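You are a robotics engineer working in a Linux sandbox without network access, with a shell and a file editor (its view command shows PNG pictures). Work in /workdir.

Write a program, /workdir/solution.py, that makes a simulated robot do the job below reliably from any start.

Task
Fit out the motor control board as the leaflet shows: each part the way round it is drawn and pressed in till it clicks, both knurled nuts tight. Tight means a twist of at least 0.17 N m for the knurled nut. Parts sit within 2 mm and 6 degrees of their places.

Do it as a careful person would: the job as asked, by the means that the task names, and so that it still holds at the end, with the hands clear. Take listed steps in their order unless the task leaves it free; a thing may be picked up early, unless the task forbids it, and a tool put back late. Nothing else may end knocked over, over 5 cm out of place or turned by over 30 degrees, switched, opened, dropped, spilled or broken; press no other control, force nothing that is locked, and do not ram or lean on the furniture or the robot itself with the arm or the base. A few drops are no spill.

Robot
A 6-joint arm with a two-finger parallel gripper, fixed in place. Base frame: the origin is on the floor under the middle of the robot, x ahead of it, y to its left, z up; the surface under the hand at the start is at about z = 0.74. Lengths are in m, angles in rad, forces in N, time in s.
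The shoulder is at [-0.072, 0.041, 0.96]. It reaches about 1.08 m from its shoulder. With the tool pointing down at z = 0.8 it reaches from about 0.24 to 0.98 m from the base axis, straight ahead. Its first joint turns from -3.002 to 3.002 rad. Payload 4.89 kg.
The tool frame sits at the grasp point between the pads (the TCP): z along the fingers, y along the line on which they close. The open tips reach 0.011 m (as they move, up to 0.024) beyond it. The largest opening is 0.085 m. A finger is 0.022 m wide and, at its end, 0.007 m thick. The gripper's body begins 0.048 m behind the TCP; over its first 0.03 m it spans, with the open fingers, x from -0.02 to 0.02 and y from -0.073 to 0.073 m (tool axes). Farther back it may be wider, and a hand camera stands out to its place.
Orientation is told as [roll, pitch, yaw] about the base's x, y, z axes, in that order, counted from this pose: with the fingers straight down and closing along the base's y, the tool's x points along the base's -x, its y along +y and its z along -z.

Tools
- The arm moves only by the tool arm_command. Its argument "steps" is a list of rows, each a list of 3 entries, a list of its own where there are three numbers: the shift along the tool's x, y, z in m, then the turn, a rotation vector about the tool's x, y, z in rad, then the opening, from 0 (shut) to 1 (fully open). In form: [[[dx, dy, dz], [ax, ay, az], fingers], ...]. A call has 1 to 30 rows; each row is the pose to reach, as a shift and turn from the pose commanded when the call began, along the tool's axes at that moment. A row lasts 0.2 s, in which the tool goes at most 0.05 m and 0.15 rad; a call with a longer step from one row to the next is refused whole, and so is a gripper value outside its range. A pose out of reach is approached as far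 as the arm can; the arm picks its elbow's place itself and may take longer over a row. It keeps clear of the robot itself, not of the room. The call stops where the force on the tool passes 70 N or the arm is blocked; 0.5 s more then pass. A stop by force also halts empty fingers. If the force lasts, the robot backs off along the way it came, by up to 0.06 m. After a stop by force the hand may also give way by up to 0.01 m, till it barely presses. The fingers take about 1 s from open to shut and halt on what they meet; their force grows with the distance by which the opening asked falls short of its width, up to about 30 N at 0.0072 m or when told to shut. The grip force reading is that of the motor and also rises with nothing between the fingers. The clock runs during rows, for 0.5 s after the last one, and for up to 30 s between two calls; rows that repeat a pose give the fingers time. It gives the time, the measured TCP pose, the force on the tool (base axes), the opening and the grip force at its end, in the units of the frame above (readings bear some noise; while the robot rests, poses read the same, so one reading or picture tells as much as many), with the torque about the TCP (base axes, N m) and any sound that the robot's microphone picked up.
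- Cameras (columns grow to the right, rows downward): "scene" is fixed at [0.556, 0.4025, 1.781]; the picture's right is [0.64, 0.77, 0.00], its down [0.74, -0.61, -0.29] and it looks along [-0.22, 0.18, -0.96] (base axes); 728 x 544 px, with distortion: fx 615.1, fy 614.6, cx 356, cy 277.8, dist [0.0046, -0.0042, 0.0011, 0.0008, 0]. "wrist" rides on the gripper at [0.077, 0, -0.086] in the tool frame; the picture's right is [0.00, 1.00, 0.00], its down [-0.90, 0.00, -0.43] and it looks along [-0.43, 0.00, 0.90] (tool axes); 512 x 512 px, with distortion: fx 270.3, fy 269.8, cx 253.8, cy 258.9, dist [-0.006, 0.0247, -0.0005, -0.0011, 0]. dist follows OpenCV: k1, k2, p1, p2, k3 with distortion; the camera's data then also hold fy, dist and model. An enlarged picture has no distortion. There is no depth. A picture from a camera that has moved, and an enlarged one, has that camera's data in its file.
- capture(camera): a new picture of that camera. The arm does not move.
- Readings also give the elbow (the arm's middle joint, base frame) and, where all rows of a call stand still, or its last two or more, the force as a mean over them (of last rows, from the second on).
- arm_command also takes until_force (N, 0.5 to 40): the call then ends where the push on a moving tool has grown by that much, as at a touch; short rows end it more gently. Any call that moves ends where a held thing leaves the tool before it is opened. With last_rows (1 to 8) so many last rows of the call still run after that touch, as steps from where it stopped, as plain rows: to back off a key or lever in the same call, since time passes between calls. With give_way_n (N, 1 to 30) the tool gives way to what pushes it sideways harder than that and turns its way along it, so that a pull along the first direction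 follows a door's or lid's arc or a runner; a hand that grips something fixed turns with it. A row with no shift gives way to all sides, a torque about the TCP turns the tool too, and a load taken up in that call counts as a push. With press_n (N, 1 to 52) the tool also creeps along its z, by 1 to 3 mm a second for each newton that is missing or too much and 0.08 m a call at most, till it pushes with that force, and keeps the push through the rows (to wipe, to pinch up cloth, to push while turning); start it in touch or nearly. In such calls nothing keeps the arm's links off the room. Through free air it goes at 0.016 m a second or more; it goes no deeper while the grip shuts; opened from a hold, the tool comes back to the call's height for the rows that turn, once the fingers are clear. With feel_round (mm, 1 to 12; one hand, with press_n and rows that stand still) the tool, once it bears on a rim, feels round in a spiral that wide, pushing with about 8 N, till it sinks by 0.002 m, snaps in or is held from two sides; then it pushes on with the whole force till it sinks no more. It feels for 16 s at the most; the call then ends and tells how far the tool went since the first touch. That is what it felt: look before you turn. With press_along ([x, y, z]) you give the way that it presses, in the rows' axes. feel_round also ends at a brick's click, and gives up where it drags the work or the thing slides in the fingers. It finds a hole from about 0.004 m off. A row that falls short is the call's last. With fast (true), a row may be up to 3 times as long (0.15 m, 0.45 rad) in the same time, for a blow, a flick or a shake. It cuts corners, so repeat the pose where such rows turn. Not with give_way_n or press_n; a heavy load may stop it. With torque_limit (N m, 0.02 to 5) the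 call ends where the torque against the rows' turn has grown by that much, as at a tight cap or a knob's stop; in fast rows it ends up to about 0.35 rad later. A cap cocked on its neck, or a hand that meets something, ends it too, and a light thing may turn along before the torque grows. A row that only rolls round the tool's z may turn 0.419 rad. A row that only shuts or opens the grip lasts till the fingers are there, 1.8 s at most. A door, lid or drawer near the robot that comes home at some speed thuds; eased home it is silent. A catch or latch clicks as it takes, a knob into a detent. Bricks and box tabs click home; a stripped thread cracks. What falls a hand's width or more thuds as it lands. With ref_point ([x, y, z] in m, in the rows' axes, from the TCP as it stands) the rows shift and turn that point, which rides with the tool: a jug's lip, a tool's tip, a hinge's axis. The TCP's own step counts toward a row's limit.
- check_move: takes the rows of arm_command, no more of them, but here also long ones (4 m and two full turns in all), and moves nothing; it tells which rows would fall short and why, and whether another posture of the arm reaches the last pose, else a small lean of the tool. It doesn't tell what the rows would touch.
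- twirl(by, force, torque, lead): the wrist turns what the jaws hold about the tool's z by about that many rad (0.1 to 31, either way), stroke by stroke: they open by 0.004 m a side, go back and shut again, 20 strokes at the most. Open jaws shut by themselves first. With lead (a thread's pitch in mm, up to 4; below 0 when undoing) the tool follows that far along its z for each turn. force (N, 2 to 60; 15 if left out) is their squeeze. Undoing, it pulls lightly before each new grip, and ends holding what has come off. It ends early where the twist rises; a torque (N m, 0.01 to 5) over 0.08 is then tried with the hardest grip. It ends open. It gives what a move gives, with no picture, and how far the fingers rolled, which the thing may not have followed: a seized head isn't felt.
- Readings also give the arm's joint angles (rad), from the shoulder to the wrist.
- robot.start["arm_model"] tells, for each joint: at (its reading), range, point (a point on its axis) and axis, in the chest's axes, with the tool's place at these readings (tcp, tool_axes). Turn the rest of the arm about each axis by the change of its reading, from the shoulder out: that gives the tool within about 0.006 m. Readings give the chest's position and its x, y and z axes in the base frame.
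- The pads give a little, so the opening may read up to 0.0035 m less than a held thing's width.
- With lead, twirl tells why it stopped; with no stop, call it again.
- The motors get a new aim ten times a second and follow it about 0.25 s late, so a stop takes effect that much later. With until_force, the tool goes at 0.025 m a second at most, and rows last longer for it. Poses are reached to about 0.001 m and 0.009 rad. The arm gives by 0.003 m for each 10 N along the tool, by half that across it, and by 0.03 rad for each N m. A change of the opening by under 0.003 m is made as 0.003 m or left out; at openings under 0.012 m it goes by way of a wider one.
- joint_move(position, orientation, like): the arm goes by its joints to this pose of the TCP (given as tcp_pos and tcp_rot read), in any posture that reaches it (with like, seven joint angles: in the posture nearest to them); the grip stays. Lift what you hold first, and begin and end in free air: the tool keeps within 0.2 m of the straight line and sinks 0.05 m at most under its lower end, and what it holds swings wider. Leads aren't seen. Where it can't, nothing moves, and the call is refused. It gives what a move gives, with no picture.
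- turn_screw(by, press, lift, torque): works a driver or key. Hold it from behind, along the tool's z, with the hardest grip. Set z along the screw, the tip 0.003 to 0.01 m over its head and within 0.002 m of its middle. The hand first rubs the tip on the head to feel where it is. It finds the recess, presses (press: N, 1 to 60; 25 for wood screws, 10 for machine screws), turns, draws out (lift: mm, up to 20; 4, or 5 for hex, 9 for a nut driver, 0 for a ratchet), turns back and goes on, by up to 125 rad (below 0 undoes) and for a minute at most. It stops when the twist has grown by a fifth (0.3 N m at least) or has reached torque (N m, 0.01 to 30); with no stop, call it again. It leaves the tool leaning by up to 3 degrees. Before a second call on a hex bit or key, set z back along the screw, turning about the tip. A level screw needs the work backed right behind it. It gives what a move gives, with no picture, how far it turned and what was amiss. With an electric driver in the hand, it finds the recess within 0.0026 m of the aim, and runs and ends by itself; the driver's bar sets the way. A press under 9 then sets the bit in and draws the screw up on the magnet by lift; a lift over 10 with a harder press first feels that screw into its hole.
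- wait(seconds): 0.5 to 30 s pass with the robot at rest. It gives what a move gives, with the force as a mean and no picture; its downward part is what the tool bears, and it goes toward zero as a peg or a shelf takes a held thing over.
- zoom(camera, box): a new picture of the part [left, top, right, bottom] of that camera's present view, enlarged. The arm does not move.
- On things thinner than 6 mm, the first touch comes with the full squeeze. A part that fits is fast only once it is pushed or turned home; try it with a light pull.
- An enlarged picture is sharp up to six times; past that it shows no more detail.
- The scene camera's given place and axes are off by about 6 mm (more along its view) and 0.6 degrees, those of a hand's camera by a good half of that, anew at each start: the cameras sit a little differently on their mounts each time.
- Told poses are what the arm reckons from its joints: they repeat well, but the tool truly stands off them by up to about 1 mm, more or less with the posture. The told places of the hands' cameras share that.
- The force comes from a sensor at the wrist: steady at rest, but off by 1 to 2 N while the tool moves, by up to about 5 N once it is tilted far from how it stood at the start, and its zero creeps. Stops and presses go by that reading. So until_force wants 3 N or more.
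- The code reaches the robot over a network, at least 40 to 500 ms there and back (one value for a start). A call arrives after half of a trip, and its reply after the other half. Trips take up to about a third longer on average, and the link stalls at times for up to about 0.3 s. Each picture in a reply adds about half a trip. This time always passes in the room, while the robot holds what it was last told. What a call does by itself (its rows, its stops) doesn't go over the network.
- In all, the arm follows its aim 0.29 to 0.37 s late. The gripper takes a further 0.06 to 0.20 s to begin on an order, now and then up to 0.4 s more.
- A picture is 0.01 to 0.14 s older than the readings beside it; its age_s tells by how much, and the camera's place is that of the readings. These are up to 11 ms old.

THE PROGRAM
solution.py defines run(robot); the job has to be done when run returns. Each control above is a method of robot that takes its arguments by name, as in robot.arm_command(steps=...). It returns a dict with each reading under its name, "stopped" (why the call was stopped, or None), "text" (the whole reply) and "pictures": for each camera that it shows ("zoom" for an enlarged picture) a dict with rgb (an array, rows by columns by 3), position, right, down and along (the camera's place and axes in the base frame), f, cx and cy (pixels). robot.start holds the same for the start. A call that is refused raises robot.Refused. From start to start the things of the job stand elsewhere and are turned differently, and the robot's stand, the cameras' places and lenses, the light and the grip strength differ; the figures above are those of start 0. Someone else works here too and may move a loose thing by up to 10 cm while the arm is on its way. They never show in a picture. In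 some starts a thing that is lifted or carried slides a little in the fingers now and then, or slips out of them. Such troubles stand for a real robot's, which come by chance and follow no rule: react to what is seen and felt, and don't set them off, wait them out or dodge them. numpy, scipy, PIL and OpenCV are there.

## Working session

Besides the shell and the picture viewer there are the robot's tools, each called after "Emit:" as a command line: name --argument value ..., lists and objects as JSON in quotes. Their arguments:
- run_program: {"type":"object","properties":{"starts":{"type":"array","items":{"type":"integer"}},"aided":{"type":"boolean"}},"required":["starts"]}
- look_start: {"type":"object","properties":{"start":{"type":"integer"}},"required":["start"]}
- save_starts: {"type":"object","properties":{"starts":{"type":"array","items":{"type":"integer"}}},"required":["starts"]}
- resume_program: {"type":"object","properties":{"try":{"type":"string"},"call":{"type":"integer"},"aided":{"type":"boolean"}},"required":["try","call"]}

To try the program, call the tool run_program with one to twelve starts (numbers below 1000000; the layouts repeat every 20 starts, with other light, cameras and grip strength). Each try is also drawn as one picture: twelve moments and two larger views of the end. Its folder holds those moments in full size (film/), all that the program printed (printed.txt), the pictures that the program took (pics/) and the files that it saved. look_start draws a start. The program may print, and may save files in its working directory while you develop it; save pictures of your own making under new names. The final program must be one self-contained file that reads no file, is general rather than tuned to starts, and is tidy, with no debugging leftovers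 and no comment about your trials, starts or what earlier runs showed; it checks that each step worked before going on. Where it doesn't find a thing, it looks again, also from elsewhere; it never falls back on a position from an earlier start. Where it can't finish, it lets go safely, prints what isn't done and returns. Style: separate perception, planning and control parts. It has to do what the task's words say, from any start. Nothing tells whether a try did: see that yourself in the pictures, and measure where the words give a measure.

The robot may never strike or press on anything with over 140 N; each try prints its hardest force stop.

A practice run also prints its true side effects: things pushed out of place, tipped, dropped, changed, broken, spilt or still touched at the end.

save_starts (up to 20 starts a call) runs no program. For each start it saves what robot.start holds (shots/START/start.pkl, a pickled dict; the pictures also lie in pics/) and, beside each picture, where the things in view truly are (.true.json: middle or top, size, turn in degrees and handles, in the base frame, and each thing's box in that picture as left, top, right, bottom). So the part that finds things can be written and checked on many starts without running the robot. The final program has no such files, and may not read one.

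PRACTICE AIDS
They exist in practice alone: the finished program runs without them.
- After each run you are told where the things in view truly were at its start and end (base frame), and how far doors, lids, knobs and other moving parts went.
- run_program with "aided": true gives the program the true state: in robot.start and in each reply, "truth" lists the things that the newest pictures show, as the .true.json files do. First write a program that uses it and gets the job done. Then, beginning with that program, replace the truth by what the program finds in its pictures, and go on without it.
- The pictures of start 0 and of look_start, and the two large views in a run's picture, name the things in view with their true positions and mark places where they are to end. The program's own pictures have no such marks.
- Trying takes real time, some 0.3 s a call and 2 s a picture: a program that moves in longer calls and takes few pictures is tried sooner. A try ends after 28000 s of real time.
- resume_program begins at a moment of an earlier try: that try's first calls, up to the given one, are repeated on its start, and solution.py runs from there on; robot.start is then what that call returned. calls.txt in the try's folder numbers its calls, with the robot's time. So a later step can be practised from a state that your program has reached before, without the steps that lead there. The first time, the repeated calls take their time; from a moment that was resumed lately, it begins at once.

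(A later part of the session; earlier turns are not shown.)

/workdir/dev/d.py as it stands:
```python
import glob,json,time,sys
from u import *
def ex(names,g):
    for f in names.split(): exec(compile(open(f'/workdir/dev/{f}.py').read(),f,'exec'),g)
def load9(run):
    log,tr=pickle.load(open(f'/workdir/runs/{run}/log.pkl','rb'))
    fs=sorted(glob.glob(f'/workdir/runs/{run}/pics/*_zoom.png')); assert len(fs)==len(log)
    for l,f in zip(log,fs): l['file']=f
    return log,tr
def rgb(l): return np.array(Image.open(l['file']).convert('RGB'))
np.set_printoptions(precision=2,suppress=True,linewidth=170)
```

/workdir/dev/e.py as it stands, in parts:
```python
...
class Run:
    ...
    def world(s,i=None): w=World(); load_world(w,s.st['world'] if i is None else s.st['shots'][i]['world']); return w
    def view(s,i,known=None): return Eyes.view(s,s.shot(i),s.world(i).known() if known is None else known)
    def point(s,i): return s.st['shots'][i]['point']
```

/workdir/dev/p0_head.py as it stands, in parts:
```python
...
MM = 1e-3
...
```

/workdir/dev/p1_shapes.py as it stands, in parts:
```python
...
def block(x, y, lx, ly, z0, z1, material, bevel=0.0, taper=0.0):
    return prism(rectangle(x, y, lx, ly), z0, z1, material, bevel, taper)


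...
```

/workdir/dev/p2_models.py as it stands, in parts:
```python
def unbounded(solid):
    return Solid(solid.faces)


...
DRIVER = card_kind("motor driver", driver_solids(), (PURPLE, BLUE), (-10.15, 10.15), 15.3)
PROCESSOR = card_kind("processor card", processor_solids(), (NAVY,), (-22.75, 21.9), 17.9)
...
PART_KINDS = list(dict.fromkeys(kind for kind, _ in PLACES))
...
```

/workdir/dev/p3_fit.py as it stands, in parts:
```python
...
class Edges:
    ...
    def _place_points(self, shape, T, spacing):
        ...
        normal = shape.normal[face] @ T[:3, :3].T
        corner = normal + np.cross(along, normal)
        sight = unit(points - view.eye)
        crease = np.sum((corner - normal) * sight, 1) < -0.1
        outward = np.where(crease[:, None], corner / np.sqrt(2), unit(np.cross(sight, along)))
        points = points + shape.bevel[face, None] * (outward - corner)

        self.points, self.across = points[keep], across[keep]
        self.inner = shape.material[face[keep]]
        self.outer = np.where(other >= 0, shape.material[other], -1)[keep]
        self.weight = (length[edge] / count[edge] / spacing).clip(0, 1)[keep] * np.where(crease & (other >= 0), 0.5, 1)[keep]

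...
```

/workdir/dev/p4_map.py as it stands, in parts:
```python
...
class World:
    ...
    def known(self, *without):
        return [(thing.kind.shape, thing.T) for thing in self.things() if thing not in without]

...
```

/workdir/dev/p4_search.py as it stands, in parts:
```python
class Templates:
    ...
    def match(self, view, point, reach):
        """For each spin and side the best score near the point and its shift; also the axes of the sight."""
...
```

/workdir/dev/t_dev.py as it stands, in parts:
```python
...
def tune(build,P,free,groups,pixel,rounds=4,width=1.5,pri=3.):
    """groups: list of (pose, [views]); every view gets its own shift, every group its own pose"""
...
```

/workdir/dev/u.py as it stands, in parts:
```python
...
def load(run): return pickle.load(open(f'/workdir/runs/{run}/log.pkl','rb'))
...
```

```bash
cd /workdir/runs; for s in 1 4 7 10; do cat 017_start$s/printed.txt | tail -2; tail -1 017_start$s/calls.txt; done; cd /workdir/dev; cat e.py nv.py st2.py; python3 nv.py 017_start7
```

```text
1 seated [0, 1, 2, 3, 4, 5, 6, 7, 8, 9] 128 2351 45
736 1344.8 s zoom
4 seated [0, 1, 2, 3, 4, 5, 6, 7, 8, 9] 168 2445 64
916 1472.2 s zoom
7 seated [0, 1, 2, 3, 4, 5, 6, 7, 8, 9] 157 2311 66
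796 1375.3 s zoom
10 seated [0, 1, 2, 3, 4, 5, 6, 7, 8, 9] 216 2709 81
1011 1721.3 s zoom
import os,sys; os.chdir('/workdir/dev'); sys.path.insert(0,'/workdir/dev')
from d import *
ex(open('/workdir/dev/base.txt').read()+' dbg t_dev',globals())
np.set_printoptions(precision=2,suppress=True,linewidth=170)
class Run:
    def __init__(s,name):
        s.dir=glob.glob(f'/workdir/runs/{name}*')[0] if not os.path.exists(f'/workdir/runs/{name}') else f'/workdir/runs/{name}'; s.st=pickle.load(open(s.dir+'/state.pkl','rb')); s.files=sorted(glob.glob(s.dir+'/pics/*_zoom.png'),key=lambda f:int(os.path.basename(f).split('_')[0])); s.n=len(s.st['shots']); s.files=s.files[len(s.files)-s.n:]
        s.mount,s.gains=s.st['mount'],s.st['gains']
    def shot(s,i): d=s.st['shots'][i]; return Shot(np.array(Image.open(s.files[i]).convert('RGB')),d['tool'],d['lens'],d['gap'])
    def world(s,i=None): w=World(); load_world(w,s.st['world'] if i is None else s.st['shots'][i]['world']); return w
    def view(s,i,known=None): return Eyes.view(s,s.shot(i),s.world(i).known() if known is None else known)
    def point(s,i): return s.st['shots'][i]['point']
import sys,re,glob
# compact notes viewer: nv.py run [from_line] 
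d=glob.glob(f'/workdir/runs/{sys.argv[1]}')[0]; out=[]; pr=[]
pat=sys.argv[2] if len(sys.argv)>2 else None
for l in open(d+'/notes.txt'):
    l=l.rstrip(); m=re.match(r'\[p(\d+) c(\d+) t(\d+)\] +(.*)',l)
    if not m: continue
    t=re.sub(r'fit\(s(\S+) c(\S+) e(\S+) sh\S+ \[[^\]]*\] tilt (\d+)\)',r'(c\2 e\3 t\4)',m[4]); t=re.sub(r'\[ +','[',re.sub(r' +',' ',t))
    if t.startswith('press'):
        q=re.match(r'press (\S+) \[(\S+) (\S+) (\S+) ?\](.*)',t); pr.append('%.1f@%.0f%s'%(float(q[1]),float(q[4]),q[5].strip())); continue
    if pr: out.append('press '+' '.join(pr)); pr=[]
    out.append(('\np%s c%s '%(m[1],m[2]) if t.startswith(('====','TROUBLE')) else 'p%s '%m[1] if t.startswith(('watch','gauge','sight')) else '')+t)
if pr: out.append('press '+' '.join(pr))
txt=' | '.join(out)
for l in txt.split('\n'):
    if not pat or re.search(pat,l): print(l)
import sys,re,subprocess
for r in sys.argv[1:]:
    out={}
    for l in subprocess.run(['python3','nv.py',r],capture_output=True,text=True).stdout.split('\n'):
        m=re.search(r'==== (\d+) (\w+).*left -1',l)
        if not m or 'snap' not in l: continue
        g=re.findall(r'gauge \(c\S+ e(\S+) t(\d+)\) \[([^\]]*)\]',l); p=re.findall(r'press (\S+)@',l); f=re.findall(r'@(\d+)',l)
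        out.setdefault(m[2],[]).append('%s n%d F%d (%s)'%(p[0],len(p),max(map(int,f)),g[-1][2] if g else ''))
    print(r); [print('  ',k,'; '.join(v)) for k,v in out.items()]

p0 c1 ==== 0 motor driver lean 2 2 left 1 False 20.30 30.30 13.46 | p1 sight (c2.66 e0.94 t98) [0.7 0.1 1.1] 0.12 -2.49 | p2 sight (c2.62 e0.95 t99) [-0.1 0.1 0.2] 0.49 -2.78 | gripped 20.50 20.30 [-0.5 -0. 0.2] | steady (c2.51 e0.94 t99) | p3 watch [0.5 0. 0.3] [-0.3 -0.4 0.4] | steady (c2.48 e0.96 t98) | p4 watch [-0.2 -0. 0.3] [0.3 -0.2 0.1] | down True 0.68 [-0.1 -0.2 0.5] | 
p4 c19 ==== 0 motor driver lean 53 -45 left 0 False 12.00 22.00 9.61 | p5 sight (c1.53 e0.72 t98) [0.6 -0.1 0.8] 0.60 -2.23 | 
p5 c24 TROUBLE the part does not lie as it did | inspect [638.1 -19.1 747.5] 3 motor driver (c2.56 e0.95 t98) | 
p8 c31 ==== 0 motor driver lean -38 60 left 0 False 20.30 30.30 10.96 | p9 sight (c2.42 e0.96 t98) [0.1 -0.2 0.7] 0.08 -3.71 | p10 sight (c2.10 e0.94 t98) [0. 0. -0.3] 0.12 -3.43 | gripped 20.50 20.30 [1.5 -2.6 0.2] | steady (c1.93 e0.92 t98) | p11 watch [0.3 -0.1 -0.4] [0.1 0.2 -0.9] | steady (c2.17 e0.92 t0) | p12 watch [0.1 0. -0.1] [-0.1 0.1 0. ] | down True 1.05 [0.1 -0.1 0. ] | 
p12 c50 ==== 0 motor driver lean 0 0 left -1 True 12.00 22.00 0.45 | p13 sight (c2.12 e0.90 t0) [-0.3 -0. 0.7] 0.30 -3.59 | p14 sight (c2.26 e0.93 t0) [-0.2 0.1 0.2] 0.06 -3.09 | gripped 12.00 12.00 [-0.1 -0.1 0.1] | steady (c2.34 e0.94 t0) | p15 watch [-0.5 0. -0. ] [-0. -0.2 -0.1] | steady (c2.16 e0.94 t0) | p16 watch [0. -0.1 0.1] [0.1 0.1 -0. ] | fixture (c2.73 e0.87 t0) [-0.1 0.2 0.2] | steady (c2.27 e0.95 t0) | p17 watch [0.1 0. -0.2] [0. 0. 0.] | fixture (c2.83 e0.88 t0) [0. -0.1 -0.1] | press 6.9@-0 6.8@2 6.3@4 6.1@6 6.1@8 6.1@11 6.0@13 5.8@15 3.4@16 3.2@15 -0.2@12snap | fixture (c2.56 e0.77 t0) [0.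 -0.1 -0. ] | p18 gauge (c2.00 e0.89 t0) [0.5 0. 0.5] | 
p18 c84 ==== 1 motor driver lean 35 -47 left 1 False 20.30 30.30 14.84 | p19 sight (c2.29 e0.89 t180) [0.5 -0.1 0.5] 0.29 0.02 | p20 sight (c2.31 e0.88 t180) [0. 0.1 0.4] 0.06 -0.01 | gripped 20.50 20.30 [-0.1 2.1 1.1] | steady (c2.22 e0.84 t179) slid (c2.22 e0.85 t180) | p21 watch [-0.1 0.1 -0.1] [0.2 0.4 0.3] | steady (c2.35 e0.85 t99) slid (c2.34 e0.87 t98) | p22 watch [0.8 0. 0.9] [-0.3 1.2 -0.1] | down True 0.19 [-0.1 0.3 0.3] | 
p22 c102 ==== 1 motor driver lean 53 -45 left 0 False 12.00 22.00 9.61 | p23 sight (c1.54 e0.71 t98) [0.4 -0.7 0.9] 0.34 -2.24 | 
p23 c106 TROUBLE the part does not lie as it did | inspect [638.1 -19.1 747.5] 3 motor driver (c2.53 e0.95 t98) | 
p26 c113 ==== 1 motor driver lean -38 60 left 0 False 20.30 30.30 10.96 | p27 sight (c2.41 e0.96 t98) [0.1 -0.1 0.8] 0.10 -3.66 | p28 sight (c2.10 e0.94 t98) [0.1 -0.1 -0.3] 0.12 -3.50 | gripped 20.50 20.30 [1.2 -2.3 0.7] | steady (c1.99 e0.90 t98) | p29 watch [0.1 0.1 -0.2] [-1.5 -0.3 0.7] | steady (c2.28 e0.91 t0) | p30 watch [-0. -0. 0.] [-0. 0.1 0. ] | down True 0.65 [0.2 -0.8 0.4] | 
p30 c130 ==== 1 motor driver lean 0 0 left -1 True 12.00 22.00 0.45 | p31 sight (c2.08 e0.88 t0) [-0.1 -0.4 0.7] 0.26 -3.52 | p32 sight (c2.23 e0.91 t0) [-0.1 0.1 0.2] 0.03 -3.14 | gripped 12.00 12.00 [0. 0.2 -0. ] | steady (c2.30 e0.93 t0) | p33 watch [-0.7 0. -0.1] [-0.1 -0.5 0. ] | steady (c0.76 e0.93 t1) slid (c0.76 e0.93 t1) | p34 watch [0.1 -0.1 -0.1] [0.2 0.1 0.2] | fixture (c2.81 e0.91 t0) [-0.1 -0.1 0.2] | steady (c2.28 e0.93 t0) | p35 watch [0.1 0. -0.1] [-0.1 -0.1 0. ] | fixture (c2.84 e0.90 t0) [-0. 0.3 0. ] | press 6.7@0 6.7@3 5.9@5 5.8@6 5.8@8 5.7@11 5.6@14 3.9@15 3.7@14 0.1@12snap | fixture (c2.62 e0.80 t0) [-0. -0.2 -0.2] | p36 gauge (c1.98 e0.89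 t0) [0.5 0. 0.9] | 
p36 c164 ==== 2 motor driver lean 35 -47 left 1 False 20.30 30.30 14.84 | p37 sight (c2.10 e0.77 t180) [-0.3 0.2 0.4] 0.25 -0.05 | p38 sight (c2.08 e0.72 t180) [-0.2 0.1 0.2] 0.24 0.01 | 
p38 c170 TROUBLE the part does not lie as it did | inspect [618.6 96.2 751.4] 3 motor driver (c2.18 e0.86 t180) | 
p41 c177 ==== 2 motor driver lean -35 47 left 1 False 20.30 30.30 14.84 | p42 sight (c2.03 e0.90 t180) [-0.1 0.1 0.5] 0.26 -0.86 | p43 sight (c2.26 e0.93 t180) [0.1 -0.3 0.2] 0.05 -1.15 | gripped 20.50 20.30 [0.3 -2.4 -0.7] | steady (c2.18 e0.91 t180) | p44 watch [0.6 0.1 0. ] [-0.1 0. -0.6] | steady (c2.40 e0.91 t98) | p45 watch [0.1 -0. -0.2] [0. -0.4 -0.1] | down True 1.38 [0.1 0.2 0.3] | 
p45 c195 ==== 2 motor driver lean -48 50 left 0 False 12.00 22.00 9.49 | p46 sight (c2.43 e0.97 t98) [-0.3 -0.2 0.9] 0.56 -3.70 | p47 sight (c2.21 e0.96 t98) [-0.1 0.4 -0.2] 0.03 -3.71 | gripped 12.00 12.00 [-2.6 3. 0.2] | steady (c2.02 e0.92 t99) | p48 watch [0.7 -0.2 -0.4] [1. 0.1 -0. ] | steady (c1.88 e0.93 t0) | p49 watch [0.1 -0. -0. ] [0.2 0.1 -0. ] | down True 1.10 [0. 0.1 0.3] | 
p49 c212 ==== 2 motor driver lean -0 0 left -1 True 12.00 22.00 0.45 | p50 sight (c2.28 e0.92 t0) [-0.8 -0.9 0.6] 0.27 -4.07 | p51 sight (c2.29 e0.93 t0) [-0.1 0.3 0.4] 0.30 -3.53 | gripped 12.00 12.00 [0.1 -0.3 0.9] | steady (c2.27 e0.95 t1) | p52 watch [-0.3 0. 0. ] [0.5 -0. 0.6] | steady (c2.16 e0.95 t1) | p53 watch [-0.1 -0. 0.2] [-0.1 0.3 -0.1] | fixture (c2.69 e0.90 t0) [0.1 0.3 0.1] | steady (c2.30 e0.97 t0) | p54 watch [0.1 -0. -0.2] [0.1 -0.4 -0.1] | fixture (c2.68 e0.92 t0) [-0.1 -0. -0. ] | press 6.4@0 6.4@2 5.8@5 5.7@6 5.3@8 5.1@10 4.1@10 3.4@13 3.3@14 3.0@15 -0.4@12snap | fixture (c2.46 e0.80 t0) [0.2 -0. 0. ] | p55 gauge (c2.13 e0.92 t0) [-0.7 0. 0.4] | 
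p55 c247 ==== 3 motor driver lean 50 -32 left 1 False 20.30 30.30 16.21 | p56 sight (c2.42 e0.82 t178) [-0.7 0.4 0.3] 0.52 -0.00 | p57 sight (c2.20 e0.82 t178) [0.1 0. 0.5] 0.51 -0.11 | gripped 20.50 20.30 [-1.2 -2.1 -1.1] | steady (c2.28 e0.83 t178) slid (c2.28 e0.83 t178) | p58 watch [-0.4 0. -0.5] [-0. 0.2 0.4] | steady (c2.32 e0.92 t98) | p59 watch [-0. 0. -0.] [-0.1 -0.3 0. ] | down True 0.41 [0.3 -0.9 0. ] | 
p59 c264 ==== 3 motor driver lean 53 -45 left 0 False 12.00 22.00 9.61 | p60 sight (c1.49 e0.72 t98) [0.4 0.4 0.9] 0.27 -2.19 | 
p60 c268 TROUBLE the part does not lie as it did | inspect [638.1 -19.1 747.5] 3 motor driver (c2.55 e0.95 t98) | 
p63 c275 ==== 3 motor driver lean -38 60 left 0 False 20.30 30.30 10.95 | p64 sight (c2.46 e0.96 t98) [0. -0.4 0.5] 0.08 -3.71 | p65 sight (c2.11 e0.94 t98) [-0.2 -0.1 -0.1] 0.13 -3.44 | gripped 20.50 20.30 [1.5 -2.3 0.2] | steady (c1.83 e0.88 t99) slid (c1.83 e0.88 t99) | p66 watch [0.2 -0. -0.3] [0.1 -0.4 -0.8] | steady (c2.14 e0.90 t0) | p67 watch [0. 0. 0.] [-0.1 0.1 -0. ] | down True 1.07 [-0.1 0. 0.9] | 
p67 c292 ==== 3 motor driver lean 0 0 left -1 True 12.00 22.00 0.52 | p68 sight (c2.11 e0.89 t0) [0.6 -0.1 0.9] 0.08 -3.35 | p69 sight (c2.30 e0.93 t0) [0.1 -0.1 -0.1] 0.12 -3.22 | gripped 12.00 12.00 [0.3 -0.1 0.8] | steady (c2.31 e0.94 t0) | p70 watch [0.3 0.1 -0. ] [-0.4 -0.1 -0.2] | steady (c0.77 e0.93 t0) slid (c0.76 e0.93 t0) | p71 watch [0. -0.1 -0. ] [0.2 0.1 0.2] | fixture (c2.76 e0.89 t0) [-0.3 -0.3 -0.1] | steady (c2.11 e0.93 t0) | p72 watch [0.1 0. -0.1] [0. -0.2 0.1] | fixture (c2.79 e0.88 t0) [0.1 0.1 0.2] | press 6.5@1 6.5@3 5.7@5 5.5@6 5.3@8 5.2@11 4.1@12 3.8@13 3.1@15 -0.1@10snap | fixture (c2.63 e0.78 t0) [-0.2 -0.2 -0.3] | p73 gauge (c1.94 e0.88 t0) [0.5 0. 1. ] | 
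p73 c327 ==== 4 terminal block lean -1 -0 left -1 True 21.00 31.00 0.64 | p74 sight (c2.52 e1.00 t1) [-0.1 -0. 0.4] 0.32 -6.05 | p75 sight (c2.52 e0.95 t0) [-0.1 0.1 -0.6] 1.30 -5.22 | gripped 21.30 21.00 [0. -0.4 0.7] | steady (c2.22 e0.94 t2) | p76 watch [-0.6 -0. 0. ] [0. 1.6 -0.3] | steady (c2.47 e0.97 t1) | p77 watch [0.3 -0. -0.4] [-0.1 -0.4 -0.1] | fixture (c2.76 e0.87 t0) [0.3 0.2 0.2] | steady (c1.27 e0.98 t0) | p78 watch [-0.1 -0. 0.3] [0. 0.1 -0.3] | fixture (c2.67 e0.90 t0) [-0.1 0.2 0.1] | press 0.5@1 0.4@2 0.3@6 0.3@8 0.1@10 0.1@13 -0.1@14 -0.7@16snap | fixture (c2.58 e0.68 t0) [-0.2 0.1 -0.1] | p79 gauge (c1.19 e0.97 t1) [-0.1 -0.3 0.6] | 
p79 c358 ==== 5 terminal block lean 50 -40 left 0 False 21.00 31.00 8.28 | p80 sight (c2.95 e1.00 t91) [-0.6 0.6 0.1] 0.56 -2.26 | p81 sight (c2.93 e1.00 t91) [0.1 0.4 -0.1] 0.12 -3.26 | gripped 20.80 21.00 [-0.2 -2.9 -1.7] | steady (c2.75 e1.00 t91) | p82 watch [-0.7 -0.1 -0.2] [0.6 0.7 -0.2] | steady (c1.61 e0.97 t3) | p83 watch [-0.5 0.1 0.3] [-0.3 -3.4 0.1] | down True 0.01 [-0.3 0.2 0.3] | 
p83 c375 ==== 5 terminal block lean -0 0 left -1 True 13.00 23.00 0.60 | p84 sight (c2.74 e1.00 t0) [-0.6 0.9 0.5] 0.40 -6.62 | p85 sight (c2.64 e0.98 t1) [0. -0. -0.4] 0.95 -6.55 | gripped 12.70 13.00 [0.2 -0.5 -0.1] | steady (c2.46 e0.98 t1) | p86 watch [0. -0.1 -0.4] [-0. 0.5 0. ] | steady (c0.68 e0.97 t0) slid (c0.67 e0.96 t0) | p87 watch [0.2 -0. -0.3] [-0.3 -0.1 -0. ] | fixture (c2.70 e0.88 t0) [0.1 0.1 0.1] | steady (c0.69 e0.96 t1) slid (c0.68 e0.96 t1) | p88 watch [0.2 0. -0.3] [-0. -0.7 0.2] | fixture (c2.60 e0.92 t0) [-0. -0.1 -0.2] | press 1.8@1 1.7@2 1.7@5 1.6@8 1.5@10 1.5@12 1.4@14 0.7@16snap | fixture (c2.49 e0.76 t0) [0.3 0. -0.1] | p89 gauge (c1.26 e1.00 t0) [-0.1 -0.1 0.4] | 
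p89 c405 ==== 6 terminal block lean 40 -50 left 0 False 21.00 31.00 9.27 | p90 sight (c2.99 e0.92 t89) [-0.5 0.3 0.2] 0.84 -0.10 | p91 sight (c2.93 e1.00 t90) [0. -0.3 0.1] 0.92 -0.17 | gripped 20.80 21.00 [-1.9 -0.8 -1.5] | steady (c2.53 e0.99 t91) | p92 watch [-0.5 0.1 -0.7] [-0.2 0.8 0.2] | steady (c2.46 e0.97 t0) | p93 watch [0. -0. -0.1] [-0.1 -0.3 -0.2] | down True 0.17 [0.1 -0. 1. ] | 
p93 c423 ==== 6 terminal block lean 0 0 left -1 True 13.00 23.00 0.60 | p94 sight (c2.69 e1.00 t0) [-0.5 -0.1 -0.2] 0.29 -6.67 | p95 sight (c2.62 e0.99 t0) [-0.2 -0.3 -0. ] 0.18 -6.41 | gripped 12.70 13.00 [0.3 -0.2 0.2] | steady (c2.34 e0.97 t1) | p96 watch [0.7 0.1 -0.3] [0. 0.9 -0. ] | steady (c0.47 e0.96 t0) slid (c0.47 e0.96 t0) | p97 watch [0.4 -0. -0.4] [0.1 -0.4 -0. ] | fixture (c2.76 e0.91 t0) [-0.2 -0.6 -0. ] | steady (c0.98 e0.99 t1) | p98 watch [0.3 -0. -0.5] [0.2 -0.8 -0. ] | fixture (c2.75 e0.94 t0) [-0. 0.2 0.1] | press 2.1@1 2.0@3 1.9@6 1.9@9 1.9@11 1.9@12 1.8@15 0.8@16snap | fixture (c2.61 e0.75 t0) [-0.1 0.1 -0.3] | p99 gauge (c1.35 e0.99 t1) [0.3 0.1 0.9] | 
p99 c455 ==== 7 terminal block lean -30 60 left 0 False 21.00 31.00 9.63 | p100 sight (c2.42 e0.90 t90) [-0.5 0. -0.2] 0.22 -5.31 | p101 sight (c2.23 e0.91 t90) [-0. -0.2 0.3] 0.16 -5.50 | gripped 20.80 21.00 [-1.1 -0.1 -1.1] | steady (c1.76 e0.98 t90) | p102 watch [0.7 -0.1 -0.5] [0.1 0.3 -0.3] | steady (c2.06 e0.98 t0) | p103 watch [0.1 0. -0.1] [-0. -0.1 -0.1] | down True 0.70 [-0.1 0.6 1. ] | 
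p103 c472 ==== 7 terminal block lean -0 0 left -1 True 13.00 23.00 0.59 | p104 sight (c2.73 e1.00 t0) [0.2 0.8 0.4] 0.48 -6.71 | p105 sight (c2.64 e0.99 t1) [0.1 -0.3 -0.2] 1.02 -6.58 | gripped 13.20 13.00 [-0.2 -0.1 0.1] | steady (c2.42 e0.98 t1) | p106 watch [-0.1 -0.1 0.1] [-0.2 0.1 0. ] | steady (c0.95 e0.98 t1) | p107 watch [0. 0. -0.] [-0.3 -0.1 -0.2] | fixture (c2.70 e0.88 t0) [0.1 0.3 0.3] | steady (c0.54 e0.96 t1) slid (c0.54 e0.96 t1) | p108 watch [0.3 -0. -0.3] [0. -0.3 0.2] | fixture (c2.58 e0.90 t0) [-0.1 -0.2 0.1] | press 1.8@1 1.7@3 1.6@5 1.5@8 1.5@11 1.4@12 1.3@14 0.3@16snap | fixture (c2.52 e0.70 t0) [0.1 0.1 -0.2] | p109 gauge (c1.41 e0.99 t0) [-0. -0.1 0.3] | 
p109 c502 ==== 8 radio card lean 0 0 left -1 True 5.20 15.20 0.28 | p110 sight (c1.51 e0.90 t0) [-1.1 -3.5 0. ] 0.28 -5.83 | 
p110 c506 TROUBLE the part has shifted | inspect [862.9 171.3 768.8] 3 radio card (c1.43 e0.84 t0) | 
p113 c512 ==== 8 radio card lean -0 -0 left -1 True 5.20 15.20 0.28 | p114 sight (c1.61 e0.91 t0) [-0.1 -0. -0.2] 0.22 -5.79 | p115 sight (c1.54 e0.94 t0) [0. 0.2 -0.1] 0.30 -6.48 | gripped 5.30 5.20 [-0.1 -0.4 -0.1] | steady (c0.68 e0.95 t1) slid (c0.68 e0.95 t1) | p116 watch [0.2 -0.2 -0.1] [-0.5 -0.1 0.2] | steady (c0.70 e0.90 t0) slid (c0.69 e0.91 t0) | p117 watch [0. 0.1 0. ] [0.2 -0.2 -0.3] | fixture (c2.64 e0.84 t0) [-0.1 0.3 0.5] | steady (c0.39 e0.81 t0) slid (c0.39 e0.81 t0) | p118 watch [0. -0. 0.] [0. 0.2 -0.2] | fixture (c2.50 e0.93 t0) [0.1 -0.2 -0.4] | press 5.1@1 5.1@3 4.8@4 4.6@6 3.3@7 2.8@8 0.8@7snap | fixture (c2.55 e0.77 t0) [0. 0.2 0.3] | p119 gauge (c1.41 e0.93 t0) [-0.3 -1.9 0.8] | 
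p119 c542 ==== 9 processor card lean -11 -11 left 1 False 44.65 54.65 13.82 | p120 sight (c1.80 e0.76 t104) [-1.5 -0.9 0.9] 0.16 0.07 | p121 sight (c2.21 e0.82 t104) [0.1 -2.6 -0.1] 0.08 -0.24 | 
p121 c548 TROUBLE the part has shifted | inspect [848.5 308.2 757.4] 3 processor card (c2.18 e0.92 t104) | 
p124 c556 ==== 9 processor card lean 9 9 left 1 False 44.65 54.65 13.89 | p125 sight (c2.10 e0.93 t104) [-0.7 0. 1.1] 0.15 -0.37 | p126 sight (c2.10 e0.87 t104) [-0.3 -0.2 0. ] 0.13 -0.31 | gripped 44.70 44.65 [-0.2 -0.4 -0.6] | steady (c1.95 e0.87 t104) slid (c1.95 e0.87 t104) | p127 watch [-0.6 0. -0.2] [0.3 -0.2 -0. ] | steady (c2.20 e0.95 t104) | p128 watch [-0.1 0. 0.1] [-0. 0.2 -0. ] | down True 1.20 [0. 0.1 0.4] | 
p128 c573 ==== 9 processor card lean 59 -45 left 0 False 12.00 22.00 10.08 | p129 sight (c1.21 e0.73 t104) [-0.4 0.3 0.8] 0.36 -1.00 | 
p129 c577 TROUBLE the part does not lie as it did | inspect [638.1 -19.1 748.5] 3 processor card (c2.14 e0.95 t104) | 
p132 c585 ==== 9 processor card lean -44 60 left 0 False 44.65 54.65 10.78 | p133 sight (c1.51 e0.85 t104) [-0.1 0. 0.6] 0.03 -2.51 | p134 sight (c0.83 e0.79 t104) [-0.2 -0.4 -0.4] 0.10 -2.16 | gripped 44.00 44.65 [1.7 -2.8 -0.7] | steady (c0.30 e0.72 t104) slid (c0.30 e0.72 t104) | p135 watch [0.3 0.4 -0.4] [-0.1 -0.4 -0.1] | steady (c1.81 e0.87 t0) slid (c1.78 e0.66 t5) | p136 watch [0.1 0. -0.1] [0. 0.1 0. ] | down True 1.11 [0.3 0.5 1. ] | 
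p136 c603 ==== 9 processor card lean 0 0 left -1 True 12.00 22.00 0.45 | p137 sight (c2.08 e0.79 t0) [-0.3 -0.3 0.8] 0.19 -3.20 | p138 sight (c1.95 e0.78 t0) [0.3 0.2 -0. ] 0.05 -2.85 | gripped 12.00 12.00 [-0.1 -0.4 -0.2] | steady (c1.82 e0.77 t0) slid (c1.82 e0.78 t0) | p139 watch [0.4 -0. -0.1] [-0. -0.4 0.2] | steady (c1.61 e0.77 t1) slid (c1.61 e0.78 t1) | p140 watch [0.2 -0. -0.2] [0.2 -0.1 0.1] | fixture (c2.71 e0.85 t0) [0.2 -0.3 -0.1] | steady (c1.59 e0.77 t0) slid (c1.59 e0.78 t0) | p141 watch [0.1 -0. -0.1] [0. 0.1 0. ] | fixture (c2.70 e0.91 t0) [-0.2 -0. -0.2] | press 6.0@-0 6.0@2 6.0@5 5.8@8 5.6@10 5.6@13 | steady (c1.50 e0.78 t0) slid (c1.50 e0.78 t0) | p142 watch [-0. 0. -0.] [-0.1 -0. -0.1] | fixture (c2.70 e0.94 t0) [0.2 0.2 0.1] | steady (c1.54 e0.77 t0) slid (c1.54 e0.77 t0) | p143 watch [0. -0. -0.] [0.1 0. -0. ] | fixture (c2.70 e0.92 t0) [-0.1 -0.1 -0.1] | press 6.9@0 6.9@2 6.8@5 6.6@8 6.4@10 6.2@12 5.5@13 5.1@15 4.2@16 3.8@18 2.8@19 2.3@20 2.2@22 2.2@24 2.2@26 1.7@30 1.7@33 | fixture (c2.65 e0.90 t0) [0.2 0. -0.1] | p144 gauge (c1.32 e0.73 t8) [0.1 -0.1 3.2] | fixture (c2.01 e0.44 t0) [0. 0. 0.] | p145 gauge (c1.79 e0.76 t7) [-0.1 0. 3.2] | press 3.0@0 3.0@2 3.0@5 2.9@9 2.8@11 2.8@13 2.8@15 2.7@18 2.7@21 2.6@23 2.6@25 2.6@29 2.5@31 2.5@33 2.5@37 2.4@39 2.4@41 2.4@43 2.3@47 | fixture (c2.13 e0.59 t0) [-0. 0.1 -0.1] | p146 gauge (c1.59 e0.81 t7) [-0.3 -0.8 3.9] | press 3.0@0 3.0@2 2.9@6 2.9@8 2.9@11 2.8@13 2.7@16 2.7@19 2.7@21 2.7@23 2.6@26 2.6@29 2.7@31 2.7@33 2.7@37 2.6@39 2.6@41 2.6@43 2.5@47 | fixture (c2.11 e0.59 t0) [-0.1 0. 0.1] | p147 gauge (c1.59 e0.81 t7) [-0.1 -0.8 3.9] | 
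p147 c727 TROUBLE the processor card is not home | inspect [759.1 37.3 771.5] 3 processor card (c1.44 e0.78 t7) | 
p150 c734 ==== 9 processor card lean -7 0 left -1 True 12.00 22.00 0.49 | p151 sight (c1.90 e0.80 t7) [0.1 -0.6 -0.2] 0.36 -3.16 | p152 sight (c1.79 e0.80 t7) [-0. -0.2 0.2] 0.14 -2.81 | gripped 12.00 12.00 [0.1 -0.8 -0.2] | steady (c1.69 e0.76 t8) slid (c1.69 e0.76 t8) | p153 watch [-0.2 -0. -0. ] [0. -0.5 -0.2] | steady (c1.66 e0.78 t0) slid (c1.66 e0.78 t0) | p154 watch [0. 0. -0.] [-0. -0.1 0. ] | fixture (c2.73 e0.81 t0) [-0.1 -0.4 0.1] | steady (c1.55 e0.78 t0) slid (c1.55 e0.78 t0) | p155 watch [0. 0. -0.1] [-0.1 0.1 0. ] | fixture (c2.71 e0.90 t0) [0.1 0.2 -0. ] | press 6.5@0 6.5@2 6.3@6 6.1@8 5.9@10 4.9@11 4.6@12 4.3@14 3.9@16 1.0@14snap | fixture (c2.07 e0.46 t0) [0.1 -0.2 0.2] | p156 gauge (c1.80 e0.78 t1) [0.4 -0. 1.2] | press 0.1@0 0.1@2 -0.0@6 -0.0@9 -0.1@10 -0.2@12 -0.4@14 -0.7@18 -0.8@20 -0.8@22 -0.9@24 -1.0@28 -1.1@31 -1.4@32 -1.4@34 -1.7@36 | fixture (c2.13 e0.52 t0) [0.1 0. -0.2] | p157 gauge (c1.62 e0.86 t2) [-0. -1.1 0.6]
```

```bash
cd /workdir/runs/017_start7; grep -n "" texts.txt | sed -n '1p' | cut -c1-900; python3 - <<'E'
import re
for l in open('texts.txt'):
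    n=int(l.split()[0])
    if 620<=n<=668 or 750<=n<=770:
        g=lambda k:(re.search(k+r'[^\[]*(\[[^\]]*\])',l) or [0,''])[1]
        print(n,l.split('|')[0].split('arm_command')[1].strip(),g('tcp_pos'),g('mean force'),g('wrist_torque'),g('tcp_rot'))
E
grep -n "press" notes.txt | sed -n '/c6[2-6]/p' | cut -c1-70 | head -5
```

```text
1:2 arm_command {} rows 21 | clock: 6.4 / tcp_pos: [0.7634, 0.3287, 0.8338] / tcp_rot: [-0.004, 0.028, -2.546] / contact_force: [-0.6, 0.5, 0.3] / mean force: [0.02, 0.14, 0.0] / wrist_torque: [-0.08, -0.08, 0.02] / finger_gap: 0.03 / grasp_force: 0.0 / joint angles: [0.26, 0.815, 0.0, 1.229, 2.07, 1.559, 2.806] / elbow: [0.3569, 0.0859, 1.252] / joints allow a turn about the tool's z of: [0.175, -5.76] / chest position: [-0.0001, -0.0001, 0.96] / chest axes: [[1.0, 0.0, 0.0], [0.0, 1.0, 0.0], [0.0, 0.0, 1.0]]
620 {} rows 3 [0.7602, 0.0337, 0.8025] [-0.14, -0.26, -0.05] [0.09, -0.03, 0.01] [0.004, 0.003, 1.592]
621 {'until_force': 3} rows 9 [0.7599, 0.0337, 0.799]  [0.0, 0.01, -0.02] [0.003, 0.004, 1.59]
622 {'until_force': 3} rows 9 [0.7599, 0.0336, 0.799]  [0.06, 0.04, 0.0] [0.003, 0.004, 1.59]
623 {} rows 3 [0.7599, 0.0336, 0.799] [0.26, -0.12, -0.06] [0.05, -0.01, 0.01] [0.003, 0.004, 1.59]
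624 {} rows 3 [0.7599, 0.0336, 0.799] [-0.18, -0.07, 2.3] [-0.02, 0.02, 0.02] [0.003, 0.004, 1.59]
625 {} rows 3 [0.7599, 0.0336, 0.799] [-0.78, -0.03, 4.57] [0.06, 0.04, 0.01] [0.003, 0.004, 1.59]
626 {} rows 3 [0.7599, 0.0336, 0.7989] [-1.99, -0.29, 8.45] [0.12, 0.04, 0.02] [0.003, 0.002, 1.59]
627 {} rows 3 [0.7598, 0.0334, 0.7986] [0.31, 0.01, 9.76] [0.13, 0.03, 0.01] [0.0, 0.0, 1.59]
628 {} rows 3 [0.7599, 0.0334, 0.7986] [-2.61, -0.76, 12.52] [0.2, 0.1, 0.02] [0.003, 0.0, 1.59]
629 {} rows 3 [0.7598, 0.0334, 0.7986] [2.71, 0.34, 2.54] [0.11, 0.0, -0.01] [0.0, 0.002, 1.59]
630 {} rows 3 [0.7599, 0.0334, 0.7986] [0.48, -0.37, 2.54] [0.12, 0.02, 0.01] [0.002, 0.002, 1.59]
631 {} rows 3 [0.7599, 0.0334, 0.7986] [0.43, -0.4, 0.14] [0.09, 0.05, 0.01] [0.004, 0.002, 1.59]
632 {} rows 5 [0.7601, 0.0333, 0.8088]  [0.03, 0.0, -0.01] [0.004, 0.004, 1.59]
634 {'until_force': 6} rows 5 [0.7593, 0.0354, 0.8024] [-0.24, -0.02, -0.46] [0.02, -0.05, 0.0] [0.002, 0.012, 1.581]
636 {'until_force': 6} rows 3 [0.7596, 0.0353, 0.8017] [0.1, -0.15, -0.07] [-0.04, 0.08, 0.02] [0.004, 0.004, 1.59]
637 {} rows 3 [0.7596, 0.0353, 0.8017] [0.12, -0.12, -0.03] [-0.03, 0.06, 0.02] [0.004, 0.004, 1.59]
638 {'until_force': 3} rows 9 [0.7599, 0.0345, 0.7999]  [0.06, 0.02, 0.02] [0.004, 0.004, 1.59]
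639 {'until_force': 3} rows 10 [0.7599, 0.0345, 0.7999]  [0.08, 0.0, 0.02] [0.004, 0.004, 1.59]
640 {} rows 3 [0.7599, 0.0345, 0.7999] [0.08, -0.32, 0.07] [0.06, 0.02, 0.01] [0.004, 0.004, 1.59]
641 {} rows 3 [0.7599, 0.0345, 0.7999] [-0.35, -0.25, 2.49] [0.05, 0.06, 0.02] [0.004, 0.004, 1.59]
642 {} rows 3 [0.7599, 0.0345, 0.7998] [-0.91, -0.42, 4.62] [0.11, 0.05, 0.02] [0.004, 0.002, 1.59]
643 {} rows 3 [0.7597, 0.0343, 0.7996] [0.53, -0.27, 7.68] [0.13, -0.07, 0.0] [-0.002, 0.0, 1.59]
644 {} rows 3 [0.7599, 0.0341, 0.7994] [-2.4, -1.26, 10.42] [0.24, 0.05, 0.03] [0.002, -0.002, 1.59]
645 {} rows 3 [0.7596, 0.0341, 0.7992] [-0.14, -2.55, 11.55] [0.22, -0.04, -0.01] [-0.002, 0.0, 1.59]
646 {} rows 3 [0.7595, 0.0335, 0.7985] [-0.8, -0.74, 13.17] [0.22, -0.05, 0.02] [-0.002, -0.002, 1.59]
647 {} rows 3 [0.7595, 0.0334, 0.7981] [-0.55, -2.28, 15.42] [0.15, 0.0, 0.02] [-0.002, 0.002, 1.59]
648 {} rows 3 [0.7595, 0.033, 0.7972] [-0.75, -2.44, 16.19] [0.19, 0.03, 0.02] [-0.002, 0.0, 1.59]
649 {} rows 3 [0.7595, 0.0328, 0.7968] [-1.24, -2.34, 17.77] [0.16, 0.06, 0.03] [-0.003, 0.0, 1.59]
650 {} rows 3 [0.7595, 0.0324, 0.7958] [-1.59, -2.4, 18.61] [0.13, 0.03, 0.02] [-0.003, 0.0, 1.59]
651 {} rows 3 [0.7596, 0.0321, 0.7953] [-1.98, -2.18, 19.97] [0.14, 0.07, 0.02] [-0.003, 0.002, 1.59]
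652 {} rows 3 [0.7597, 0.0323, 0.7952] [0.07, -0.82, 22.25] [0.15, 0.11, 0.0] [-0.005, 0.002, 1.59]
653 {} rows 3 [0.7597, 0.0323, 0.7952] [-0.36, -0.63, 24.32] [0.18, 0.04, 0.0] [-0.005, 0.002, 1.59]
654 {} rows 3 [0.7597, 0.0323, 0.7952] [-0.96, -0.64, 26.49] [0.2, 0.05, -0.02] [-0.007, 0.002, 1.59]
655 {} rows 3 [0.7597, 0.0323, 0.7947] [-1.76, -0.58, 29.8] [0.15, 0.03, 0.02] [-0.007, 0.002, 1.59]
656 {} rows 3 [0.7597, 0.0323, 0.7947] [-2.61, -0.59, 32.63] [0.18, 0.13, 0.03] [-0.007, 0.0, 1.59]
657 {} rows 3 [0.7596, 0.0323, 0.7947] [7.65, -0.31, 7.42] [0.13, -0.18, 0.02] [-0.009, 0.002, 1.59]
658 {} rows 3 [0.7597, 0.0323, 0.7947] [5.66, 0.89, 1.47] [0.1, -0.21, 0.03] [-0.007, 0.002, 1.59]
659 {} rows 3 [0.7598, 0.0323, 0.7947] [2.74, 0.18, 1.88] [0.11, -0.11, 0.02] [-0.003, 0.002, 1.59]
660 {} rows 3 [0.7599, 0.0323, 0.7947] [0.8, -0.38, 0.15] [0.11, -0.07, 0.03] [0.002, 0.002, 1.59]
662 {} rows 3 [0.76, 0.0323, 0.7948] [0.12, -0.31, -0.29] [0.03, 0.01, 0.02] [0.002, 0.002, 1.59]
663 {} rows 7 [0.7596, 0.0323, 0.8363]  [0.04, 0.04, -0.02] [0.002, 0.002, 1.59]
665 {} rows 14 [0.7603, 0.0351, 0.8375] [0.17, -0.21, -0.29] [0.03, 0.05, 0.01] [0.0, 0.002, 0.016]
666 {} rows 3 [0.7597, 0.0345, 0.8374] [0.13, -0.2, -0.13] [0.06, 0.02, 0.0] [0.0, 0.002, 0.016]
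667 {} rows 5 [0.7598, 0.0346, 0.81]  [0.03, 0.0, 0.01] [0.0, 0.002, 0.016]
668 {} rows 3 [0.7597, 0.0347, 0.8099] [0.03, -0.01, -0.07] [-0.01, -0.04, 0.0] [0.0, 0.002, 0.016]
750 {} rows 3 [0.7592, 0.0378, 0.8025] [0.21, -0.33, -0.58] [0.04, 0.12, 0.01] [0.0, 0.008, 1.581]
751 {'until_force': 3} rows 9 [0.7596, 0.0378, 0.7997]  [0.06, 0.0, 0.02] [0.0, 0.007, 1.581]
752 {'until_force': 3} rows 11 [0.7596, 0.0377, 0.7997]  [0.08, 0.03, 0.02] [0.0, 0.007, 1.581]
753 {} rows 3 [0.7595, 0.038, 0.7998] [0.17, 0.02, -0.35] [0.15, 0.1, 0.0] [-0.004, 0.016, 1.581]
754 {} rows 3 [0.7595, 0.038, 0.7998] [-0.14, 0.03, 1.79] [0.05, 0.11, 0.02] [-0.004, 0.016, 1.581]
755 {} rows 3 [0.7595, 0.038, 0.7996] [-1.0, -0.06, 5.51] [0.08, 0.17, 0.01] [-0.004, 0.016, 1.581]
756 {} rows 3 [0.7595, 0.0379, 0.7994] [-1.65, -0.26, 7.71] [0.13, 0.18, 0.01] [-0.004, 0.016, 1.581]
757 {} rows 3 [0.7595, 0.0378, 0.7992] [-2.3, -0.24, 9.92] [0.12, 0.19, 0.01] [-0.004, 0.016, 1.581]
758 {} rows 3 [0.7594, 0.0376, 0.7982] [-0.14, 0.86, 10.29] [0.1, 0.11, 0.05] [-0.007, 0.016, 1.581]
759 {} rows 3 [0.7593, 0.0377, 0.7979] [0.52, -0.68, 11.6] [0.03, 0.03, 0.03] [-0.009, 0.017, 1.581]
760 {} rows 3 [0.7592, 0.0375, 0.7976] [-0.59, 1.02, 13.61] [0.11, 0.09, 0.03] [-0.009, 0.016, 1.581]
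761 {} rows 3 [0.7592, 0.0377, 0.7972] [-0.3, -0.6, 15.58] [0.0, 0.08, 0.02] [-0.009, 0.017, 1.581]
762 {} rows 3 [0.7592, 0.0378, 0.7943] [0.7, -0.93, 13.21] [0.05, 0.03, 0.02] [-0.009, 0.017, 1.581]
763 {} rows 3 [0.7592, 0.0378, 0.7943] [3.66, -1.29, 2.74] [0.06, -0.2, 0.04] [-0.009, 0.017, 1.581]
764 {} rows 3 [0.7593, 0.0377, 0.7943] [0.7, -0.3, 0.35] [0.04, -0.08, 0.02] [-0.005, 0.016, 1.581]
765 {} rows 3 [0.7593, 0.0377, 0.7943] [0.04, -0.14, -0.18] [0.03, 0.05, 0.02] [-0.005, 0.016, 1.581]
766 {} rows 7 [0.759, 0.038, 0.8358]  [0.01, 0.09, -0.01] [-0.005, 0.016, 1.581]
768 {} rows 14 [0.7597, 0.0352, 0.8375] [0.22, -0.26, -0.91] [0.07, 0.09, -0.01] [-0.002, 0.005, 0.014]
769 {} rows 3 [0.7597, 0.0352, 0.8374] [0.18, -0.19, -0.96] [0.04, 0.05, 0.01] [-0.002, 0.005, 0.014]
770 {} rows 5 [0.7596, 0.0353, 0.808]  [0.07, 0.12, 0.01] [-0.002, 0.005, 0.014]
367:[p141 c623 t1129]   press 5.95 [ 0.4  0.1 -0. ] 
368:[p141 c624 t1130]   press 5.95 [-0.   0.2  2.3] 
369:[p141 c625 t1131]   press 5.95 [-0.6  0.2  4.6] 
370:[p141 c626 t1132]   press 5.85 [-1.9 -0.   8.5] 
371:[p141 c627 t1134]   press 5.56 [0.5 0.3 9.8] 
```

```bash
cd /workdir/dev; cat d.py t_dev.py | head -80; python3 - <<'E'
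exec(open('/workdir/dev/e.py').read())
import json
j=json.load(open('/workdir/shots/0/pics/000_scene.true.json')) if os.path.exists('/workdir/shots/0/pics/000_scene.true.json') else None
print(type(j), str(j)[:1500])
for k in PART_KINDS: print(k.name,(k.shape.high-k.shape.low)*1e3)
E
```

```text
import glob,json,time,sys
from u import *
def ex(names,g):
    for f in names.split(): exec(compile(open(f'/workdir/dev/{f}.py').read(),f,'exec'),g)
def load9(run):
    log,tr=pickle.load(open(f'/workdir/runs/{run}/log.pkl','rb'))
    fs=sorted(glob.glob(f'/workdir/runs/{run}/pics/*_zoom.png')); assert len(fs)==len(log)
    for l,f in zip(log,fs): l['file']=f
    return log,tr
def rgb(l): return np.array(Image.open(l['file']).convert('RGB'))
np.set_printoptions(precision=2,suppress=True,linewidth=170)
from u import *
def camT(pic):
    C=np.c_[pic['right'],pic['down'],pic['along']]; U,_,V=np.linalg.svd(C); return pose(U@V,pic['position'])
def mkview(pic,X=np.eye(4),gain=1): return View(pic['rgb'].astype(np.float32)*np.float32(gain),camT(pic)@X,pic['f'],pic['cx'],pic['cy'])
def overlay(shape,T,view,rad=None,size=500,g=.7,pixel=None,more=()):
    c=apply(T,shape.middle); rad=rad or shape.radius*1.2
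    v=view.around(c,rad,pixel or 1e-5); k=size/max(v.size)
    im=gam(np.clip(cv2.resize(v.rgb,None,fx=k,fy=k,interpolation=cv2.INTER_CUBIC),0,255),g)
    for s,t in [(shape,T),*more]:
        e=Edges(s,t,v)
        for u in (v.project(e.points)+.5)*k-.5: cv2.circle(im,(int(round(u[0]*16)),int(round(u[1]*16))),14,(255,0,255),-1,cv2.LINE_AA,4)
    return im
def tune(build,P,free,groups,pixel,rounds=4,width=1.5,pri=3.):
    """groups: list of (pose, [views]); every view gets its own shift, every group its own pose"""
    P=dict(P); P0=dict(P); st=[[T.copy(),np.zeros((len(V),3))] for T,V in groups]
    for it in range(rounds):
        S=Shape(build(P)); D=[(Shape(build({**P,k:P[k]+.01})).quads-S.quads)/.01 for k in free]
        m=len(free); Hs=np.eye(m)/pri**2; gs=-np.array([P[k]-P0[k] for k in free])/pri**2
        for s,(T,V) in zip(st,groups):
            f=refine(S,s[0],V,[pixel],slips=s[1],slack=.5*MM); s[0],s[1]=f.T,f.slips
            n=m+6+3*len(V); H=np.zeros((n,n)); g=np.zeros(n); H[m+6:,m+6:]=np.eye(n-m-6)/(.5*MM)**2; g[m+6:]=-s[1].ravel()/(.5*MM)**2
            H[m:m+6,m:m+6]+=np.eye(6)
            piv=apply(f.T,S.middle)
            for k,v in enumerate(V):
                e=Edges(S,shifted(f.T,f.slips[k]),v.around(piv,S.radius+9*pixel,pixel))
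                if len(e.points)<5: continue
                J=np.zeros((len(e.points),n)); J[:,m:m+6]=e.slopes(piv); J[:,m+6+3*k:m+9+3*k]=J[:,m:m+3]
                fa,ed,sh=e.source
                for j,d in enumerate(D):
                    J[:,j]=np.sum(((d[fa,ed]*(1-sh[:,None])+d[fa,(ed+1)%4]*sh[:,None])@f.T[:3,:3].T)*J[:,m:m+3],1)
                o,w=e.pull(np.zeros(len(J)),width); w=w*.3
                H+=(J*w[:,None]).T@J; g+=J.T@(w*o)*(1+.8/width**2)
            K=H[:m,m:]@np.linalg.inv(H[m:,m:]); Hs+=H[:m,:m]-K@H[m:,:m]; gs+=g[:m]-K@g[m:]
        x=np.linalg.solve(Hs,gs)
        for k,d in zip(free,x): P[k]+=d
    sd=np.sqrt(np.diag(np.linalg.inv(Hs)))
    print(' '.join(f'{k}={P[k]:.2f}'+(f'(±{s:.1f})' if s>.1 else '') for k,s in zip(free,sd)))
    return P,st
<class 'dict'> {'time_s': 0.0, 'things': [{'name': 'control board chassis', 'centre': [0.315, 0.688, 0.771], 'size': [0.21, 0.14, 0.063], 'yaw': 0.0, 'tilt': 0, 'foot_top_z': [0.74, 0.803], 'box': [337, 184, 471, 316]}, {'name': 'fan bridge', 'centre': [0.622, 0.818, 0.755], 'size': [0.156, 0.042, 0.016], 'yaw': 108.0, 'tilt': 5, 'foot_top_z': [0.739, 0.771], 'box': [557, 294, 604, 372]}, {'name': 'motor driver', 'centre': [-0.012, 0.608, 0.756], 'size': [0.02, 0.016, 0.022], 'yaw': 118.0, 'tilt': 98, 'foot_top_z': [0.746, 0.765], 'box': [249, 138, 264, 152]}, {'name': 'terminal block', 'centre': [0.006, 0.682, 0.754], 'size': [0.021, 0.013, 0.026], 'yaw': -71.0, 'tilt': 90, 'foot_top_z': [0.748, 0.761], 'box': [284, 121, 302, 137]}, {'name': 'motor driver', 'centre': [0.02, 0.601, 0.756], 'size': [0.02, 0.016, 0.022], 'yaw': -65.0, 'tilt': 98, 'foot_top_z': [0.746, 0.765], 'box': [256, 154, 271, 168]}, {'name': 'terminal block', 'centre': [0.12, 0.651, 0.754], 'size': [0.021, 0.013, 0.026], 'yaw': -159.0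, 'tilt': 90, 'foot_top_z': [0.748, 0.761], 'box': [311, 172, 326, 190]}, {'name': 'motor driver', 'centre': [0.404, 0.581, 0.751], 'size': [0.02, 0.016, 0.022], 'yaw': 111.0, 'tilt': 180, 'foot_top_z': [0.74, 0.762], 'box': [384, 315, 397, 330]}, {'name': 'terminal block', 'centre': [0.106, 0.725, 0.754], 'size': [0.021, 0.013, 0.026], 'yaw': -121.0, 'tilt': 90, 'foot_top_z': [0.748, 0.761], 'box': [338, 145, 351, 160]}, {'name': 'motor driver', 'centre': [0.195, 0.572, 0.751], 'size': [0.
motor driver [20.25 15.25 21.9 ]
terminal block [21.  12.9 26. ]
radio card [21.9   5.26 35.9 ]
processor card [44.62 17.9  21.9 ]
yellow fuse [18.9  5.6 19.5]
blue fuse [18.9  5.6 19.5]
red fuse [18.9  5.6 19.5]
relay [25.9  25.8  31.26]
fan bridge [156.   41.4  16. ]
knurled nut [24.1 24.1 14. ]
```

```bash
cd /workdir/dev; cat > t_tune.py <<'E'
exec(open('/workdir/dev/e.py').read())
src=open('/workdir/dev/p3_fit.py').read().replace("        self.inner = shape","        self.source = face[keep], edge[keep] % 4, share[keep]\n        self.inner = shape")
exec(src)
import re
def groups_of(kind,runs):
    G=[]
    for rn in runs:
        r=Run(rn)
        for l in open(r.dir+'/notes.txt'):
            m=re.match(r'\[p(\d+) .*\] inspect \[.*?\] 3 (.*?) fit',l)
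            if m and m[2]==kind.name:
                i=int(m[1])
                if i>=r.n: continue
                w=r.world(i); c=[t for t in w.loose if t.kind is kind]
                if not c: continue
                t=min(c,key=lambda t:np.linalg.norm(t.middle-r.point(i-1)))
                if np.linalg.norm(t.middle-r.point(i-1))>.03: continue
                G.append((t.T,[r.view(j,w.known(t)) for j in range(i-3,i)]))
    return G
E
python3 - <<'E'
exec(open('/workdir/dev/t_tune.py').read())
import glob
runs=[os.path.basename(d) for d in sorted(glob.glob('/workdir/runs/01[3-7]_*')) if os.path.exists(d+'/notes.txt') and os.path.exists(d+'/state.pkl')]
print(runs)
def card(P,count,colour,sc):
    z0,z1,z2,z3=P['z0'],P['z1'],P['z2'],P['z3']
    s=[block(0,0,P['L'],P['W'],z0,z1,colour,0.2),unbounded(block(P['sx'],0,P['sl'],P['sw'],z1,z2,sc))]
    s+=[unbounded(block(P['sx'],(i-2)*(P['sw']-P['fin'])/4,P['sl'],P['fin'],z2,z3,sc)) for i in range(5)]
    for y in (-P['rows']/2,P['rows']/2):
        s+=[block(0,y,P['HL'],P['hw'],P['h0'],z0,BLACK)]+[unbounded(block(x,y,.64,.64,-P['pin'],P['h0'],GOLD)) for x in np.linspace(-P['span']/2,P['span']/2,count)]
    return s
base=dict(z0=2.5,z1=4.1,z2=6.9,z3=15.9,sx=1.5,sl=12,sw=12,fin=1.28,hw=2.5,h0=0,pin=6)
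for kind,P,build in ((DRIVER,dict(base,L=20.25,W=15.25,rows=12.7,HL=20.25,span=17.85,cx=-7.6,cl=4.8,cw=8,cz=8.45),lambda P:card(P,8,PURPLE,BLUE)+[block(P['cx'],0,P['cl'],P['cw'],P['z1'],P['cz'],WHITE,.4)]),
    (PROCESSOR,dict(base,L=43.75,W=17.9,rows=15.2,HL=43.75,span=41.35,cx=-17.9,cl=9.7,cw=8.4,cz=7.8),lambda P:card(P,17,NAVY,METAL)+[block(P['cx'],0,P['cl'],P['cw'],P['z1'],P['cz'],METAL,.7),block(15.4,0,4.9,4.9,P['z1'],5.9,BLACK)])):
    G=groups_of(kind,runs); print(kind.name,len(G))
    tune(build,P,[k for k in P if k!='z1'],G[:24],0.15*MM,rounds=4,pri=.7)
E
```

```text
['013_start16', '013_start5', '013_start7', '013_start9', '014_start1', '014_start10', '014_start11', '014_start12', '014_start13', '014_start14', '014_start15', '014_start17', '014_start2', '014_start3', '014_start6', '014_start8', '016_start1', '016_start4', '016_start7', '016_start9', '017_start1', '017_start10', '017_start4', '017_start7']
motor driver 55
z0=2.39 z2=6.96 z3=15.88 sx=1.48 sl=11.98 sw=11.94 fin=1.28 hw=2.40 h0=-0.02 pin=6.06 L=20.22 W=15.24 rows=12.66 HL=20.22 span=17.92 cx=-7.62 cl=4.77 cw=7.98 cz=8.44
processor card 20
z0=2.44 z2=6.99 z3=15.95 sx=1.48 sl=12.02 sw=12.01 fin=1.32 hw=2.56 h0=-0.03 pin=6.04 L=43.78 W=17.90 rows=15.26 HL=43.84 span=41.51 cx=-17.98 cl=9.61 cw=8.25 cz=7.85
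```

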